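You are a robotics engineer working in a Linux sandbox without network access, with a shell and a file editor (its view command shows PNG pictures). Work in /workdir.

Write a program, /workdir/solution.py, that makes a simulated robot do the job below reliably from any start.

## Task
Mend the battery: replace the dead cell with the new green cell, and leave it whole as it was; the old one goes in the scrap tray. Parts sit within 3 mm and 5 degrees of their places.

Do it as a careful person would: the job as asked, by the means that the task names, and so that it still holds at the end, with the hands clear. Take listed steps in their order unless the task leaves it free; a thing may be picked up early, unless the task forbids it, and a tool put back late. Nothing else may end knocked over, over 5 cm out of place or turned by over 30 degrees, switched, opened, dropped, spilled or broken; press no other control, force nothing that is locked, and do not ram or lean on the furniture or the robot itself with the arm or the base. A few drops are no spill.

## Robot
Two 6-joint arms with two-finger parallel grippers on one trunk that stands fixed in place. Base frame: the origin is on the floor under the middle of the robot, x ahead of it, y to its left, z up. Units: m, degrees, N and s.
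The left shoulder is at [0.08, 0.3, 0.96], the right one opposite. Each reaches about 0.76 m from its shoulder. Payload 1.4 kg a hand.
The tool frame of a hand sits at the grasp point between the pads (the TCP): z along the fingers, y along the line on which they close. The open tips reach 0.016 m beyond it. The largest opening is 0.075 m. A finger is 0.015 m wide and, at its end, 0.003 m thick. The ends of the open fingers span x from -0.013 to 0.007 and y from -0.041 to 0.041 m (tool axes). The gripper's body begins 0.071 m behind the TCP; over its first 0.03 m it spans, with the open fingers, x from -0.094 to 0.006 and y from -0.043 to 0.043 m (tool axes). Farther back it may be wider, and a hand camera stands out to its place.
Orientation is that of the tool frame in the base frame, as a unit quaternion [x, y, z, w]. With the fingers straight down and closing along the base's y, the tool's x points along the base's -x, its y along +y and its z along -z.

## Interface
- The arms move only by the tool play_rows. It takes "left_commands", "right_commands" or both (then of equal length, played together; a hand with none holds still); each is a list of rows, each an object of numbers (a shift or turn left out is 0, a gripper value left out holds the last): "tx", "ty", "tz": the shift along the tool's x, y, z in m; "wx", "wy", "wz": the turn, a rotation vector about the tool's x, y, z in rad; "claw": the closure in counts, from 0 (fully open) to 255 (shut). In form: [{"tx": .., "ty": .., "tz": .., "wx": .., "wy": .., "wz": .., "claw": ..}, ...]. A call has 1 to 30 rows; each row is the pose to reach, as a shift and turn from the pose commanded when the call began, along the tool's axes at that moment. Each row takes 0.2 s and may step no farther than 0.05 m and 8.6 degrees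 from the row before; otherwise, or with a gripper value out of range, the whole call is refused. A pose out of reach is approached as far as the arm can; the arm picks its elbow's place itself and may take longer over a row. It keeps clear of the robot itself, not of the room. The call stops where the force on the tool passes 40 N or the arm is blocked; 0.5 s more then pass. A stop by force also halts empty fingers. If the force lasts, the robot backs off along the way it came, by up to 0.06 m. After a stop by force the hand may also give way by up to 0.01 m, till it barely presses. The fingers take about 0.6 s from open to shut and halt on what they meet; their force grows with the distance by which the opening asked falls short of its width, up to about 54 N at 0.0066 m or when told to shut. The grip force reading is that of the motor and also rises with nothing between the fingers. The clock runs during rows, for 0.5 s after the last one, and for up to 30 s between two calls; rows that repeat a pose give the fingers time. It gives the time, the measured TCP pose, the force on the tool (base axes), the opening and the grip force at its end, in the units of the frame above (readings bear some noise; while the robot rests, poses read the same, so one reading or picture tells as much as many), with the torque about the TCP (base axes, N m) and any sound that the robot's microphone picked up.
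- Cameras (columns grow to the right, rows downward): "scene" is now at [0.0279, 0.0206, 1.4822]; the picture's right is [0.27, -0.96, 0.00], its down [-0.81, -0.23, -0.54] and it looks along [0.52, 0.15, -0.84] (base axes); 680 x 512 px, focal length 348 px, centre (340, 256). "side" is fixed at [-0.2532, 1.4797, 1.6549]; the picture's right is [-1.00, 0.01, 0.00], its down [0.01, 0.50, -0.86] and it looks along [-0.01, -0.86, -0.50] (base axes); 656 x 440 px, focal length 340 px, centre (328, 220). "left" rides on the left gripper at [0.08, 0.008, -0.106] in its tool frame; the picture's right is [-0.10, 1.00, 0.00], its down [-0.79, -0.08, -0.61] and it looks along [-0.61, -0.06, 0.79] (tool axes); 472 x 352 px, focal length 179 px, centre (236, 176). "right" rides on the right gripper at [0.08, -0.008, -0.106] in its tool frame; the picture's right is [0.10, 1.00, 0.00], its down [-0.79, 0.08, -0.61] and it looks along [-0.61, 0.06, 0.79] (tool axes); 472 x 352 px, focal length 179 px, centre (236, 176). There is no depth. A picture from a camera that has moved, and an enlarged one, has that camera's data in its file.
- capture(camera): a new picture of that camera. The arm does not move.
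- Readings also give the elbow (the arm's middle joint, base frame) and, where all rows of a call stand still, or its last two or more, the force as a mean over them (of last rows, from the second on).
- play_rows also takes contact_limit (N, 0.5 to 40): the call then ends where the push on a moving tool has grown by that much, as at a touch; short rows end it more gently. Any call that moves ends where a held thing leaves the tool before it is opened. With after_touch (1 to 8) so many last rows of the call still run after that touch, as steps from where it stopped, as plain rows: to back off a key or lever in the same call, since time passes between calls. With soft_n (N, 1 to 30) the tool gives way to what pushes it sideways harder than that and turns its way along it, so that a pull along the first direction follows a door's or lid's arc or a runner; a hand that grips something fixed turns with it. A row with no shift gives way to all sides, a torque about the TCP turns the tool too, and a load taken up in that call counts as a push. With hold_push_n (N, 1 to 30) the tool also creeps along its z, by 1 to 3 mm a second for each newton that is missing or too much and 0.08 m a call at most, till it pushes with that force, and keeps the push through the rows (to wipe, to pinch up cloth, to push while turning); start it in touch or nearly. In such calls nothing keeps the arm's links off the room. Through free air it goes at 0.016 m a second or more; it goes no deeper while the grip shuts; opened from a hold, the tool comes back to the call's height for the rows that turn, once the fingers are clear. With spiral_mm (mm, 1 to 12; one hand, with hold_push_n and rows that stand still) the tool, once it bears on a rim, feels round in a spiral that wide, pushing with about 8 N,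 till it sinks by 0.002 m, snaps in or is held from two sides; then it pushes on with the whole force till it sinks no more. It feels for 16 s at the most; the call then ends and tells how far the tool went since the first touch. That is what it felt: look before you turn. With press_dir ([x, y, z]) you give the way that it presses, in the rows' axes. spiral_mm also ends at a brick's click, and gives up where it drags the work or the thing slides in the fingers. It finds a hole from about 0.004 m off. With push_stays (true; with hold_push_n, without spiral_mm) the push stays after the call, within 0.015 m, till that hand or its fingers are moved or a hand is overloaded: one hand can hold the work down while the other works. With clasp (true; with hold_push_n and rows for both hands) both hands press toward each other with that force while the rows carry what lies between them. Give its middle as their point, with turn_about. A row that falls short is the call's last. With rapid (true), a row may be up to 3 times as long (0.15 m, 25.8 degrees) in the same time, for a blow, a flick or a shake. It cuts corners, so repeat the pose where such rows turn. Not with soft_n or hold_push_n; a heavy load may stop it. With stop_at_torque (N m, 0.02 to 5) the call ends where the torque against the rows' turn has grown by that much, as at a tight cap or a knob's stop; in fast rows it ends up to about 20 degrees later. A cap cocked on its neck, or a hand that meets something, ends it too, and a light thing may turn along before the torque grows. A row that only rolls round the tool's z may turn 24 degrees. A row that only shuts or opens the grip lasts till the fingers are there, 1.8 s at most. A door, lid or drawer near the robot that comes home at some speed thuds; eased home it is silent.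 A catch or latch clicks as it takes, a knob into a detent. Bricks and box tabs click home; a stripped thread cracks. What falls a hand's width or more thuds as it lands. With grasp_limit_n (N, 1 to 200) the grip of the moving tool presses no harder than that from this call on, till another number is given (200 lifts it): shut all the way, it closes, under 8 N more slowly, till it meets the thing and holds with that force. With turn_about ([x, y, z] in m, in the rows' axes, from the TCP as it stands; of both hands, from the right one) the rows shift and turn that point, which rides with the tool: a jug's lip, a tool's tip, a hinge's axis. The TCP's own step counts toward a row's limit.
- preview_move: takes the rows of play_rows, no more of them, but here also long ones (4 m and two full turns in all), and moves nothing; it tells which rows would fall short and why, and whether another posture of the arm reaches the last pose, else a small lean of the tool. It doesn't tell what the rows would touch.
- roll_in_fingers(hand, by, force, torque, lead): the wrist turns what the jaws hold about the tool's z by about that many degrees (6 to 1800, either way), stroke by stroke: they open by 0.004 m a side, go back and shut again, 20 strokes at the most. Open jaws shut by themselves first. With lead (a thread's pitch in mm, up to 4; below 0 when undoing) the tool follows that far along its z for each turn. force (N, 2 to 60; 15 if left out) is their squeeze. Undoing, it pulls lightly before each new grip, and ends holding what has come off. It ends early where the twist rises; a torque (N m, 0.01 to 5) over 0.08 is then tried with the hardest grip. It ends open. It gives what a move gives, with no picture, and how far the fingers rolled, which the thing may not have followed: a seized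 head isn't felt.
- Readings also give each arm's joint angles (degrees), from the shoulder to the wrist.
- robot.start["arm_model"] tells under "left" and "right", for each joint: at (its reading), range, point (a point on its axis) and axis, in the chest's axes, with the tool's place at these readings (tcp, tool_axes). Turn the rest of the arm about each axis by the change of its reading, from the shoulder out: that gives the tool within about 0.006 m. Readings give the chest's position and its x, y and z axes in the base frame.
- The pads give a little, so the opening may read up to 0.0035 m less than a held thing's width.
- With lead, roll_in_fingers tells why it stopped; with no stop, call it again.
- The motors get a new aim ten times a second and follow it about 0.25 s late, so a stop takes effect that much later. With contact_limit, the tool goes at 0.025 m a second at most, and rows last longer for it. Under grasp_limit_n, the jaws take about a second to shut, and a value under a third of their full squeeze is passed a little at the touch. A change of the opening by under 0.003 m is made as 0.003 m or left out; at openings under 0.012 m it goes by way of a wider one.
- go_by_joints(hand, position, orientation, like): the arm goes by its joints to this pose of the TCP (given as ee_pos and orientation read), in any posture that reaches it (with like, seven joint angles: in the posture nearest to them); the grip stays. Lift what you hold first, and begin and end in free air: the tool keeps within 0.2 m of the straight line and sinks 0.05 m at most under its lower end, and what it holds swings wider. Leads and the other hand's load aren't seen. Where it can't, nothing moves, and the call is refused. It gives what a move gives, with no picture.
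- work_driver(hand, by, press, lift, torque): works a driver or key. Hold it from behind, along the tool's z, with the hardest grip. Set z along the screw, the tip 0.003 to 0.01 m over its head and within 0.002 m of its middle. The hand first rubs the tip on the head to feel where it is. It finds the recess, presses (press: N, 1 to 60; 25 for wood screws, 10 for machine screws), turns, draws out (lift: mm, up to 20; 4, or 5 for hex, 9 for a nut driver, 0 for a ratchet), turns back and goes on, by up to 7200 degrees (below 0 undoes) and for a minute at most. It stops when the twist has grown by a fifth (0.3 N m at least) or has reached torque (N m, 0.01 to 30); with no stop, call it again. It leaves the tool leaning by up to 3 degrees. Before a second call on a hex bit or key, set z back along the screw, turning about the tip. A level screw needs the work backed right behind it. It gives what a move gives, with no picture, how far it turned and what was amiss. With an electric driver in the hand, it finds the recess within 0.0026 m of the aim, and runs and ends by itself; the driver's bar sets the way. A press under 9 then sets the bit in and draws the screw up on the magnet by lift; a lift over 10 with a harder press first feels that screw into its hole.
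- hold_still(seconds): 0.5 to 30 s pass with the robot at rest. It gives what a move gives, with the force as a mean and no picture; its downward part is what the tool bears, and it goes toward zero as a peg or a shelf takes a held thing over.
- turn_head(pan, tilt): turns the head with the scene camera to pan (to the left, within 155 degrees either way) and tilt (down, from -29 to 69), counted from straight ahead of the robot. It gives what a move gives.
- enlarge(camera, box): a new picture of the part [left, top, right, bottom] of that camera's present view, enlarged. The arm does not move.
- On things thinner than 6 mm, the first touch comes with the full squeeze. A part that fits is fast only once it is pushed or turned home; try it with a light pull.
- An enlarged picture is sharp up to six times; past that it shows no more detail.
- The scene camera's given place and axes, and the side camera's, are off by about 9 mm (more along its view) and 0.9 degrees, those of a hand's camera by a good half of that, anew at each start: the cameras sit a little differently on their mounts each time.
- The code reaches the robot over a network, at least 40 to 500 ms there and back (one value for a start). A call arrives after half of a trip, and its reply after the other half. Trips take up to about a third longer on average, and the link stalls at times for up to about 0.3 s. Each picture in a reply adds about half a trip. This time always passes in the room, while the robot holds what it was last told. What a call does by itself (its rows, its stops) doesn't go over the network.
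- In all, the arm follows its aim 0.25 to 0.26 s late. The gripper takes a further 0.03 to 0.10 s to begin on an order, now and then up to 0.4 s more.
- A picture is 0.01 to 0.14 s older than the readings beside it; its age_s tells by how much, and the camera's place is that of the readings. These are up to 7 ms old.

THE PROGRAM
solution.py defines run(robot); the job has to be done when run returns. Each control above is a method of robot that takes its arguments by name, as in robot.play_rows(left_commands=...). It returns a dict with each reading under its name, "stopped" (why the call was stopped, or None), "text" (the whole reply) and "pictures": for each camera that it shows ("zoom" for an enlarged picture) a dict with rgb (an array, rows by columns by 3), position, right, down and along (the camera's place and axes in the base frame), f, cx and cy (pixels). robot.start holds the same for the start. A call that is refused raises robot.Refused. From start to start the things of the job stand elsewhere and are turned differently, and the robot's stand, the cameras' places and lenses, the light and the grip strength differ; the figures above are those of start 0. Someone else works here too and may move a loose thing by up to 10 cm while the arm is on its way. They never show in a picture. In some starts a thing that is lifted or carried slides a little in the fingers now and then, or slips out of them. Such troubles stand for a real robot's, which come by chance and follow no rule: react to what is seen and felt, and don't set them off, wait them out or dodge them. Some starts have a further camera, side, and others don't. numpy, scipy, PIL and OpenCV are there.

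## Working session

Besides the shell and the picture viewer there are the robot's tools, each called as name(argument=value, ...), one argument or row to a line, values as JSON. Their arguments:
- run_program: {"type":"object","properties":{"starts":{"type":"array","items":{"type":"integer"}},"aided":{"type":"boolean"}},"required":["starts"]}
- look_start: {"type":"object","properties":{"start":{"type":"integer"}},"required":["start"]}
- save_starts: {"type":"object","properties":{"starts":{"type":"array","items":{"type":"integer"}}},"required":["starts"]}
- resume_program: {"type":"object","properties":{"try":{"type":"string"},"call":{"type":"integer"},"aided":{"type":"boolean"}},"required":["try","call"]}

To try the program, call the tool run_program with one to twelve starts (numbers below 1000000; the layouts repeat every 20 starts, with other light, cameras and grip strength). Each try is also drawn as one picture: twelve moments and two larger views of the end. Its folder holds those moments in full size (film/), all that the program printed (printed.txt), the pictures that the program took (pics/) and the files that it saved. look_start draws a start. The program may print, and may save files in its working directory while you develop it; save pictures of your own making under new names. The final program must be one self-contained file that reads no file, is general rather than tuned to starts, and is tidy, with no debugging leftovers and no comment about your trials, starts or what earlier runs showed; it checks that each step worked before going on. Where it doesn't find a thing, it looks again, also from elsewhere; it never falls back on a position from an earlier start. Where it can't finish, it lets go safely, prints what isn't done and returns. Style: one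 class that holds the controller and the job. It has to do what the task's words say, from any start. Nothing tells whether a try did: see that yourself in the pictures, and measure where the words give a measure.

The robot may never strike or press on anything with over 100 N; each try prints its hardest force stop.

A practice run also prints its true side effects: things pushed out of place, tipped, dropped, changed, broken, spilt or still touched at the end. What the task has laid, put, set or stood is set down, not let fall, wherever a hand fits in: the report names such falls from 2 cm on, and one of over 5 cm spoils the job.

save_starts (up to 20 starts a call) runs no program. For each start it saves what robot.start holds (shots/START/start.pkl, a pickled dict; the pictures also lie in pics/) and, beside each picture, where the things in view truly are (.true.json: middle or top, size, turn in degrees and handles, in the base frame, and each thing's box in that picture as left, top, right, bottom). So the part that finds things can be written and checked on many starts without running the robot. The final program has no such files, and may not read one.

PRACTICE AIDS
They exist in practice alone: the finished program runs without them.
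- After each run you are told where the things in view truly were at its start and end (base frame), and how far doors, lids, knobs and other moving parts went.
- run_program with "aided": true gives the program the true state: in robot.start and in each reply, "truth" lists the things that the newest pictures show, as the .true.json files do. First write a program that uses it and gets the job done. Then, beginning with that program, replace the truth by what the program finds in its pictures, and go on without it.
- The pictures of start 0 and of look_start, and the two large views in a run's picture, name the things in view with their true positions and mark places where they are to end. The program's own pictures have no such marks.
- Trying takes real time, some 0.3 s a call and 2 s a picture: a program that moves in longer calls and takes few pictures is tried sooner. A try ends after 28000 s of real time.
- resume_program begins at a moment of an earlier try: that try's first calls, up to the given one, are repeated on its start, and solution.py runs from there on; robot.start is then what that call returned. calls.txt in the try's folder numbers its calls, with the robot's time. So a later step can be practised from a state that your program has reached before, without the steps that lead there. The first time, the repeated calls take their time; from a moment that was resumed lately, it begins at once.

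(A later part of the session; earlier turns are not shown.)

run_program(
  starts=[22,23,26,33,36,39,25,27,31,28],
)

```text
start 22: the program ran to its end; ended at 508 s after 302 calls; force stops 0; side effects: none; picture: runs/025_start22/film.png
truly, at the start (base frame, m): battery shell middle [0.485, 0.209, 0.755], turned -16.0 degrees; green cell middle [0.344, 0.119, 0.752], turned 145.0 degrees; black battery cover middle [0.471, 0.213, 0.766], turned -16.0 degrees; scrap tray top [0.407, 0.047, 0.744], turned 43.0 degrees; red controller card middle [0.259, 0.396, 0.786], turned -45.0 degrees; white dust filter middle [0.218, 0.437, 0.79], turned -45.0 degrees; fan rack middle [0.218, 0.437, 0.75], turned -45.0 degrees; case fan middle [0.18, 0.475, 0.781], turned -45.0 degrees; scrap tray middle [0.407, 0.047, 0.752], turned 43.0 degrees; blue bumper middle [0.177, 0.298, 0.747], turned -45.0 degrees; cradle middle [0.296, 0.168, 0.747], turned -50.0 degrees; red bumper middle [0.144, 0.331, 0.747], turned -45.0 degrees; yellow bumper middle [0.112, 0.363, 0.747], turned -45.0 degrees; green bumper middle [0.079, 0.396, 0.747], turned -45.0 degrees; drive store base middle [0.03, 0.596, 0.814], turned -45.0 degrees; leaflet middle [0.716, 0.284, 0.873], turned -44.0 degrees
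truly, at the end (base frame, m): battery shell middle [0.484, 0.203, 0.755], turned -16.0 degrees; green cell middle [0.468, 0.203, 0.757], turned -16.0 degrees; black battery cover middle [0.469, 0.207, 0.766], turned -16.0 degrees; dead cell middle [0.408, 0.046, 0.753], turned 42.0 degrees; scrap tray top [0.407, 0.047, 0.744], turned 43.0 degrees; red controller card middle [0.259, 0.396, 0.786], turned -45.0 degrees; white dust filter middle [0.218, 0.437, 0.79], turned -45.0 degrees; case fan middle [0.18, 0.475, 0.781], turned -45.0 degrees; fan rack middle [0.218, 0.437, 0.75], turned -45.0 degrees; yellow bumper middle [0.112, 0.363, 0.747], turned -45.0 degrees; blue bumper middle [0.177, 0.298, 0.747], turned -45.0 degrees; green bumper middle [0.079, 0.396, 0.747], turned -45.0 degrees; drive store base middle [0.03, 0.596, 0.814], turned -45.0 degrees; top bar middle [0.108, 0.674, 0.753], turned -45.0 degrees; scrap tray middle [0.407, 0.047, 0.752], turned 43.0 degrees; cradle middle [0.296, 0.169, 0.747], turned -50.0 degrees
The battery is mended, and the dead cell is in the scrap tray.

start 23: the program ran to its end; ended at 422 s after 255 calls; force stops 0; side effects: none; picture: runs/025_start23/film.png
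truly, at the start (base frame, m): battery shell middle [0.441, 0.044, 0.755], turned -59.0 degrees; green cell middle [0.527, 0.114, 0.749], turned 15.0 degrees; black battery cover middle [0.434, 0.057, 0.766], turned -59.0 degrees; scrap tray top [0.593, -0.107, 0.744], turned -45.0 degrees; cradle middle [0.299, 0.193, 0.747], turned -45.0 degrees; red controller card middle [0.259, 0.396, 0.786], turned -45.0 degrees; blue bumper middle [0.177, 0.298, 0.747], turned -45.0 degrees; red bumper middle [0.144, 0.331, 0.747], turned -45.0 degrees; scrap tray middle [0.593, -0.107, 0.752], turned -45.0 degrees; white dust filter middle [0.218, 0.437, 0.79], turned -45.0 degrees; yellow bumper middle [0.112, 0.363, 0.747], turned -45.0 degrees; fan rack middle [0.218, 0.437, 0.75], turned -45.0 degrees; case fan middle [0.18, 0.475, 0.781], turned -45.0 degrees; green bumper middle [0.079, 0.396, 0.747], turned -45.0 degrees
truly, at the end (base frame, m): battery shell middle [0.444, 0.054, 0.755], turned -58.0 degrees; green cell middle [0.432, 0.065, 0.757], turned -58.0 degrees; black battery cover middle [0.436, 0.067, 0.766], turned -58.0 degrees; dead cell middle [0.6, -0.107, 0.753], turned 150.0 degrees; scrap tray top [0.593, -0.108, 0.744], turned -45.0 degrees; red controller card middle [0.259, 0.396, 0.786], turned -45.0 degrees; white dust filter middle [0.218, 0.437, 0.79], turned -45.0 degrees; case fan middle [0.18, 0.475, 0.781], turned -45.0 degrees; fan rack middle [0.218, 0.437, 0.75], turned -45.0 degrees; yellow bumper middle [0.112, 0.363, 0.747], turned -45.0 degrees; blue bumper middle [0.177, 0.298, 0.747], turned -45.0 degrees; green bumper middle [0.079, 0.396, 0.747], turned -45.0 degrees; drive store base middle [0.03, 0.596, 0.814], turned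 -45.0 degrees; cradle middle [0.299, 0.193, 0.747], turned -45.0 degrees; top bar middle [0.108, 0.674, 0.753], turned -45.0 degrees; leaflet middle [0.245, 0.811, 0.873], turned -45.0 degrees
The battery is mended, and the dead cell is in the scrap tray.

start 26: the program ran to its end; ended at 411 s after 264 calls; force stops 0; side effects: none; picture: runs/025_start26/film.png
truly, at the start (base frame, m): battery shell middle [0.449, 0.251, 0.755], turned -21.0 degrees; green cell middle [0.395, 0.041, 0.749], turned -23.0 degrees; black battery cover middle [0.435, 0.256, 0.766], turned -21.0 degrees; scrap tray top [0.557, -0.072, 0.744], turned -45.0 degrees; cradle middle [0.264, 0.228, 0.747], turned -45.0 degrees; red controller card middle [0.224, 0.431, 0.786], turned -45.0 degrees; white dust filter middle [0.182, 0.472, 0.79], turned -45.0 degrees; red bumper middle [0.109, 0.366, 0.747], turned -45.0 degrees; fan rack middle [0.182, 0.472, 0.75], turned -45.0 degrees; scrap tray middle [0.557, -0.072, 0.752], turned -45.0 degrees; yellow bumper middle [0.076, 0.399, 0.747], turned -45.0 degrees; case fan middle [0.144, 0.511, 0.781], turned -45.0 degrees; green bumper middle [0.044, 0.431, 0.747], turned -45.0 degrees
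truly, at the end (base frame, m): battery shell middle [0.444, 0.246, 0.755], turned -21.0 degrees; green cell middle [0.429, 0.247, 0.757], turned -21.0 degrees; black battery cover middle [0.43, 0.251, 0.766], turned -21.0 degrees; dead cell middle [0.551, -0.066, 0.753], turned -45.0 degrees; scrap tray top [0.557, -0.072, 0.744], turned -45.0 degrees; red controller card middle [0.224, 0.431, 0.786], turned -45.0 degrees; white dust filter middle [0.182, 0.472, 0.79], turned -45.0 degrees; case fan middle [0.144, 0.511, 0.781], turned -45.0 degrees; fan rack middle [0.182, 0.472, 0.75], turned -45.0 degrees; red bumper middle [0.109, 0.366, 0.747], turned -45.0 degrees; yellow bumper middle [0.076, 0.399, 0.747], turned -45.0 degrees; green bumper middle [0.044, 0.431, 0.747], turned -45.0 degrees; cradle middle [0.264, 0.228, 0.747], turned -45.0 degrees; drive store base middle [-0.005, 0.631, 0.814], turned -45.0 degrees; top bar middle [0.073, 0.709, 0.753], turned -45.0 degrees; scrap tray middle [0.557, -0.072, 0.752], turned -45.0 degrees
The battery is mended, and the dead cell is in the scrap tray.

start 33: the program ran to its end; ended at 362 s after 281 calls; force stops 0; side effects: none; picture: runs/025_start33/film.png
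truly, at the start (base frame, m): battery shell middle [0.543, 0.16, 0.755], turned -31.0 degrees; green cell middle [0.356, 0.156, 0.749], turned -17.0 degrees; black battery cover middle [0.53, 0.168, 0.766], turned -31.0 degrees; scrap tray top [0.435, 0.047, 0.744], turned -144.0 degrees; cradle middle [0.264, 0.228, 0.747], turned -45.0 degrees; red controller card middle [0.224, 0.431, 0.786], turned -45.0 degrees; blue bumper middle [0.141, 0.334, 0.747], turned -45.0 degrees; scrap tray middle [0.435, 0.047, 0.752], turned -144.0 degrees; white dust filter middle [0.182, 0.472, 0.79], turned -45.0 degrees; red bumper middle [0.109, 0.366, 0.747], turned -45.0 degrees; fan rack middle [0.182, 0.472, 0.75], turned -45.0 degrees; yellow bumper middle [0.076, 0.399, 0.747], turned -45.0 degrees; case fan middle [0.144, 0.511, 0.781], turned -45.0 degrees; green bumper middle [0.044, 0.431, 0.747], turned -45.0 degrees; leaflet middle [0.674, 0.385, 0.873], turned -28.0 degrees
truly, at the end (base frame, m): battery shell middle [0.539, 0.163, 0.755], turned -30.0 degrees; black battery cover middle [0.526, 0.17, 0.766], turned -30.0 degrees; dead cell middle [0.437, 0.046, 0.753], turned 35.0 degrees; scrap tray top [0.435, 0.047, 0.744], turned -145.0 degrees; red controller card middle [0.224, 0.431, 0.786], turned -45.0 degrees; white dust filter middle [0.182, 0.472, 0.79], turned -45.0 degrees; case fan middle [0.144, 0.511, 0.781], turned -45.0 degrees; fan rack middle [0.182, 0.472, 0.75], turned -45.0 degrees; blue bumper middle [0.141, 0.334, 0.747], turned -45.0 degrees; red bumper middle [0.109, 0.366, 0.747], turned -45.0 degrees; yellow bumper middle [0.076, 0.399, 0.747], turned -45.0 degrees; green bumper middle [0.044, 0.431, 0.747], turned -45.0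 degrees; cradle middle [0.264, 0.228, 0.747], turned -45.0 degrees; scrap tray middle [0.435, 0.047, 0.752], turned -145.0 degrees; drive store base middle [-0.005, 0.631, 0.814], turned -45.0 degrees; top bar middle [0.073, 0.709, 0.753], turned -45.0 degrees
The battery is mended, and the dead cell is in the scrap tray.

start 36: the program ran to its end; ended at 322 s after 250 calls; force stops 0; side effects: none; picture: runs/025_start36/film.png
truly, at the start (base frame, m): battery shell middle [0.466, 0.164, 0.755], turned -64.0 degrees; green cell middle [0.369, -0.021, 0.749], turned -12.0 degrees; black battery cover middle [0.459, 0.178, 0.766], turned -64.0 degrees; scrap tray top [0.569, -0.116, 0.744], turned -77.0 degrees; case fan middle [0.215, 0.369, 0.781], turned -45.0 degrees; white dust filter middle [0.253, 0.331, 0.79], turned -45.0 degrees; top bar middle [0.144, 0.568, 0.753], turned -45.0 degrees; leaflet middle [0.281, 0.705, 0.873], turned -45.0 degrees; drive store base middle [0.076, 0.458, 0.822], turned -27.0 degrees; red controller card middle [0.294, 0.29, 0.786], turned -45.0 degrees; cradle middle [0.334, 0.087, 0.747], turned -45.0 degrees; fan rack middle [0.253, 0.331, 0.75], turned -45.0 degrees; scrap tray middle [0.569, -0.116, 0.752], turned -77.0 degrees; yellow bumper middle [0.147, 0.257, 0.747], turned -45.0 degrees; red bumper middle [0.18, 0.225, 0.747], turned -45.0 degrees; green banded hard disk middle [-0.042, 0.64, 0.796], turned -45.0 degrees
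truly, at the end (base frame, m): battery shell middle [0.466, 0.175, 0.755], turned -63.0 degrees; green cell middle [0.454, 0.186, 0.757], turned -63.0 degrees; black battery cover middle [0.459, 0.188, 0.766], turned -63.0 degrees; dead cell middle [0.57, -0.116, 0.753], turned -48.0 degrees; scrap tray top [0.569, -0.116, 0.744], turned -77.0 degrees; case fan middle [0.215, 0.369, 0.781], turned -45.0 degrees; white dust filter middle [0.253, 0.331, 0.79], turned -45.0 degrees; red controller card middle [0.294, 0.29, 0.786], turned -45.0 degrees; fan rack middle [0.253, 0.331, 0.75], turned -45.0 degrees; drive store base middle [0.076, 0.458, 0.822], turned -27.0 degrees; top bar middle [0.144, 0.568, 0.753], turned -45.0 degrees; leaflet middle [0.281, 0.705, 0.873], turned -45.0 degrees; red bumper middle [0.18, 0.225, 0.747], turned -45.0 degrees; blue bumper middle [0.212, 0.192, 0.747], turned -45.0 degrees; cradle middle [0.334, 0.087, 0.747], turned -45.0 degrees; green banded hard disk middle [-0.042, 0.64, 0.796], turned -45.0 degrees
The battery is mended, and the dead cell is in the scrap tray.

start 39: the program ran to its end; ended at 424 s after 312 calls; force stops 0; side effects: none; picture: runs/025_start39/film.png
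truly, at the start (base frame, m): battery shell middle [0.464, 0.268, 0.755], turned -40.0 degrees; green cell middle [0.317, 0.169, 0.749], turned 95.0 degrees; black battery cover middle [0.453, 0.278, 0.766], turned -40.0 degrees; scrap tray top [0.653, -0.01, 0.744], turned 134.0 degrees; red controller card middle [0.33, 0.396, 0.786], turned -45.0 degrees; blue bumper middle [0.247, 0.298, 0.747], turned -45.0 degrees; red bumper middle [0.215, 0.331, 0.747], turned -45.0 degrees; white dust filter middle [0.289, 0.437, 0.79], turned -45.0 degrees; cradle middle [0.37, 0.193, 0.747], turned -45.0 degrees; yellow bumper middle [0.182, 0.363, 0.747], turned -45.0 degrees; case fan middle [0.25, 0.475, 0.781], turned -45.0 degrees; fan rack middle [0.289, 0.437, 0.75], turned -45.0 degrees; green bumper middle [0.15, 0.396, 0.747], turned -45.0 degrees; scrap tray middle [0.653, -0.01, 0.752], turned 134.0 degrees; drive store base middle [0.101, 0.596, 0.814], turned -45.0 degrees
truly, at the end (base frame, m): battery shell middle [0.469, 0.273, 0.755], turned -39.0 degrees; black battery cover middle [0.457, 0.283, 0.766], turned -38.0 degrees; dead cell middle [0.649, -0.003, 0.753], turned -17.0 degrees; scrap tray top [0.653, -0.01, 0.744], turned 134.0 degrees; case fan middle [0.25, 0.475, 0.781], turned -45.0 degrees; white dust filter middle [0.289, 0.437, 0.79], turned -45.0 degrees; red controller card middle [0.33, 0.396, 0.786], turned -45.0 degrees; green bumper middle [0.15, 0.396, 0.747], turned -45.0 degrees; yellow bumper middle [0.182, 0.363, 0.747], turned -45.0 degrees; fan rack middle [0.289, 0.437, 0.75], turned -45.0 degrees; red bumper middle [0.215, 0.331, 0.747], turned -45.0 degrees; blue bumper middle [0.247, 0.298, 0.747], turned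 -45.0 degrees; drive store base middle [0.101, 0.596, 0.814], turned -45.0 degrees; top bar middle [0.179, 0.674, 0.753], turned -45.0 degrees; cradle middle [0.37, 0.193, 0.747], turned -45.0 degrees; leaflet middle [0.316, 0.811, 0.873], turned -45.0 degrees
The battery is mended, and the dead cell is in the scrap tray.

start 25: the program ran to its end; ended at 455 s after 306 calls; force stops 0; side effects: none; picture: runs/025_start25/film.png
truly, at the start (base frame, m): battery shell middle [0.492, 0.226, 0.755], turned -51.0 degrees; green cell middle [0.34, 0.167, 0.753], turned -140.0 degrees; black battery cover middle [0.483, 0.237, 0.766], turned -51.0 degrees; scrap tray top [0.647, 0.059, 0.744], turned -165.0 degrees; red controller card middle [0.365, 0.361, 0.786], turned -45.0 degrees; white dust filter middle [0.324, 0.402, 0.79], turned -45.0 degrees; blue bumper middle [0.283, 0.263, 0.747], turned -45.0 degrees; red bumper middle [0.25, 0.296, 0.747], turned -45.0 degrees; yellow bumper middle [0.218, 0.328, 0.747], turned -45.0 degrees; case fan middle [0.286, 0.44, 0.781], turned -45.0 degrees; fan rack middle [0.324, 0.402, 0.75], turned -45.0 degrees; green bumper middle [0.185, 0.361, 0.747], turned -45.0 degrees; cradle middle [0.385, 0.188, 0.747], turned -57.0 degrees; black knurled nut middle [0.124, 0.405, 0.748], turned -45.0 degrees; drive store base middle [0.136, 0.561, 0.814], turned -45.0 degrees; leaflet middle [0.677, 0.331, 0.873], turned -46.0 degrees
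truly, at the end (base frame, m): battery shell middle [0.497, 0.224, 0.755], turned -51.0 degrees; green cell middle [0.484, 0.233, 0.757], turned -51.0 degrees; black battery cover middle [0.488, 0.236, 0.766], turned -51.0 degrees; dead cell middle [0.651, 0.051, 0.753], turned -15.0 degrees; scrap tray top [0.647, 0.059, 0.744], turned -165.0 degrees; case fan middle [0.286, 0.44, 0.781], turned -45.0 degrees; white dust filter middle [0.324, 0.402, 0.79], turned -45.0 degrees; green bumper middle [0.185, 0.361, 0.747], turned -45.0 degrees; red controller card middle [0.365, 0.361, 0.786], turned -45.0 degrees; black knurled nut middle [0.124, 0.405, 0.748], turned -45.0 degrees; yellow bumper middle [0.218, 0.328, 0.747], turned -45.0 degrees; fan rack middle [0.324, 0.402, 0.75], turned -45.0 degrees; drive store base middle [0.136, 0.561, 0.814], turned -45.0 degrees; red bumper middle [0.25, 0.296, 0.747], turned -45.0 degrees; blue bumper middle [0.283, 0.263, 0.747], turned -45.0 degrees; top bar middle [0.214, 0.639, 0.753], turned -45.0 degrees
The battery is mended, and the dead cell is in the scrap tray.

start 27: the program ran to its end; ended at 349 s after 277 calls; force stops 0; side effects: none; picture: runs/025_start27/film.png
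truly, at the start (base frame, m): battery shell middle [0.528, 0.181, 0.755], turned -56.0 degrees; green cell middle [0.49, 0.105, 0.749], turned -52.0 degrees; black battery cover middle [0.519, 0.193, 0.766], turned -56.0 degrees; scrap tray top [0.593, -0.107, 0.744], turned -45.0 degrees; red controller card middle [0.259, 0.396, 0.786], turned -45.0 degrees; cradle middle [0.299, 0.193, 0.747], turned -45.0 degrees; blue bumper middle [0.177, 0.298, 0.747], turned -45.0 degrees; white dust filter middle [0.218, 0.437, 0.79], turned -45.0 degrees; fan rack middle [0.218, 0.437, 0.75], turned -45.0 degrees; case fan middle [0.18, 0.475, 0.781], turned -45.0 degrees; yellow bumper middle [0.112, 0.363, 0.747], turned -45.0 degrees; green bumper middle [0.079, 0.396, 0.747], turned -45.0 degrees; scrap tray middle [0.593, -0.107, 0.752], turned -45.0 degrees; leaflet middle [0.708, 0.28, 0.873], turned -41.0 degrees
truly, at the end (base frame, m): battery shell middle [0.528, 0.179, 0.755], turned -57.0 degrees; black battery cover middle [0.519, 0.191, 0.766], turned -57.0 degrees; dead cell middle [0.584, -0.097, 0.753], turned -45.0 degrees; scrap tray top [0.593, -0.107, 0.744], turned -45.0 degrees; red controller card middle [0.259, 0.396, 0.786], turned -45.0 degrees; white dust filter middle [0.218, 0.437, 0.79], turned -45.0 degrees; case fan middle [0.18, 0.475, 0.781], turned -45.0 degrees; fan rack middle [0.218, 0.437, 0.75], turned -45.0 degrees; yellow bumper middle [0.112, 0.363, 0.747], turned -45.0 degrees; blue bumper middle [0.177, 0.298, 0.747], turned -45.0 degrees; green bumper middle [0.079, 0.396, 0.747], turned -45.0 degrees; drive store base middle [0.03, 0.596, 0.814], turned -45.0 degrees; cradle middle [0.299, 0.193, 0.747], turned -45.0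 degrees; top bar middle [0.108, 0.674, 0.753], turned -45.0 degrees; leaflet middle [0.245, 0.811, 0.873], turned -45.0 degrees; scrap tray middle [0.593, -0.107, 0.752], turned -45.0 degrees
The battery is mended, and the dead cell is in the scrap tray.

start 31: the program ran to its end; ended at 36 s after 28 calls; force stops 0; side effects: none; picture: runs/025_start31/film.png
truly, at the start (base frame, m): battery shell middle [0.577, 0.253, 0.755], turned -53.0 degrees; green cell middle [0.421, 0.158, 0.749], turned -71.0 degrees; black battery cover middle [0.568, 0.265, 0.766], turned -53.0 degrees; scrap tray top [0.55, 0.103, 0.744], turned 46.0 degrees; cradle middle [0.334, 0.299, 0.747], turned -45.0 degrees; blue bumper middle [0.212, 0.404, 0.747], turned -45.0 degrees; red bumper middle [0.18, 0.437, 0.747], turned -45.0 degrees; red controller card middle [0.294, 0.502, 0.786], turned -45.0 degrees; yellow bumper middle [0.147, 0.47, 0.747], turned -45.0 degrees; white dust filter middle [0.253, 0.543, 0.79], turned -45.0 degrees; green bumper middle [0.115, 0.502, 0.747], turned -45.0 degrees; fan rack middle [0.253, 0.543, 0.75], turned -45.0 degrees; case fan middle [0.215, 0.581, 0.781], turned -45.0 degrees; scrap tray middle [0.55, 0.103, 0.752], turned 46.0 degrees
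truly, at the end (base frame, m): battery shell middle [0.577, 0.253, 0.755], turned -53.0 degrees; green cell middle [0.421, 0.158, 0.749], turned -71.0 degrees; black battery cover middle [0.568, 0.265, 0.766], turned -53.0 degrees; scrap tray top [0.55, 0.103, 0.744], turned 46.0 degrees; red controller card middle [0.294, 0.502, 0.786], turned -45.0 degrees; white dust filter middle [0.253, 0.543, 0.79], turned -45.0 degrees; red bumper middle [0.18, 0.437, 0.747], turned -45.0 degrees; blue bumper middle [0.212, 0.404, 0.747], turned -45.0 degrees; yellow bumper middle [0.147, 0.47, 0.747], turned -45.0 degrees; case fan middle [0.215, 0.581, 0.781], turned -45.0 degrees; green bumper middle [0.115, 0.502, 0.747], turned -45.0 degrees; fan rack middle [0.253, 0.543, 0.75], turned -45.0 degrees; black knurled nut middle [0.053, 0.547, 0.748], turned -45.0 degrees; cradle middle [0.334, 0.299, 0.747], turned -45.0 degrees; drive store base middle [0.066, 0.702, 0.814], turned -45.0 degrees; top bar middle [0.144, 0.78, 0.753], turned -45.0 degrees
Trouble: there is no room to move the battery
Trouble: there is no room to move the battery
Trouble: there is no room to move the battery
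Trouble: there is no room to move the battery
Trouble: there is no room to move the battery
Trouble: there is no room to move the battery
Trouble: there is no room to move the battery
Not done: taking the cover off; taking the clamp strip off; putting the dead cell in the scrap tray; putting the new cell in; fitting the clamp strip; fitting the cover; putting the battery back in its place; the last check

start 28: the program ran to its end; ended at 478 s after 296 calls; force stops 0; side effects: none; picture: runs/025_start28/film.png
truly, at the start (base frame, m): battery shell middle [0.579, 0.296, 0.755], turned -39.0 degrees; green cell middle [0.437, 0.161, 0.749], turned -140.0 degrees; black battery cover middle [0.568, 0.306, 0.766], turned -39.0 degrees; scrap tray top [0.633, 0.06, 0.744], turned -95.0 degrees; cradle middle [0.37, 0.264, 0.747], turned -45.0 degrees; blue bumper middle [0.247, 0.369, 0.747], turned -45.0 degrees; red bumper middle [0.215, 0.402, 0.747], turned -45.0 degrees; red controller card middle [0.33, 0.467, 0.786], turned -45.0 degrees; yellow bumper middle [0.182, 0.434, 0.747], turned -45.0 degrees; white dust filter middle [0.289, 0.508, 0.79], turned -45.0 degrees; green bumper middle [0.15, 0.467, 0.747], turned -45.0 degrees; fan rack middle [0.289, 0.508, 0.75], turned -45.0 degrees; case fan middle [0.25, 0.546, 0.781], turned -45.0 degrees; scrap tray middle [0.633, 0.06, 0.752], turned -95.0 degrees
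truly, at the end (base frame, m): battery shell middle [0.58, 0.299, 0.755], turned -39.0 degrees; black battery cover middle [0.569, 0.309, 0.766], turned -39.0 degrees; dead cell middle [0.633, 0.059, 0.753], turned -65.0 degrees; scrap tray top [0.633, 0.06, 0.744], turned -95.0 degrees; white dust filter middle [0.289, 0.508, 0.79], turned -45.0 degrees; red controller card middle [0.33, 0.467, 0.786], turned -45.0 degrees; case fan middle [0.25, 0.546, 0.781], turned -45.0 degrees; yellow bumper middle [0.182, 0.434, 0.747], turned -45.0 degrees; red bumper middle [0.215, 0.402, 0.747], turned -45.0 degrees; green bumper middle [0.15, 0.467, 0.747], turned -45.0 degrees; blue bumper middle [0.247, 0.369, 0.747], turned -45.0 degrees; fan rack middle [0.289, 0.508, 0.75], turned -45.0 degrees; cradle middle [0.37, 0.264, 0.747], turned -45.0 degrees; drive store base middle [0.101, 0.667, 0.814], turned -45.0 degrees; top bar middle [0.179, 0.745, 0.753], turned -45.0 degrees
The battery is mended, and the dead cell is in the scrap tray.
```

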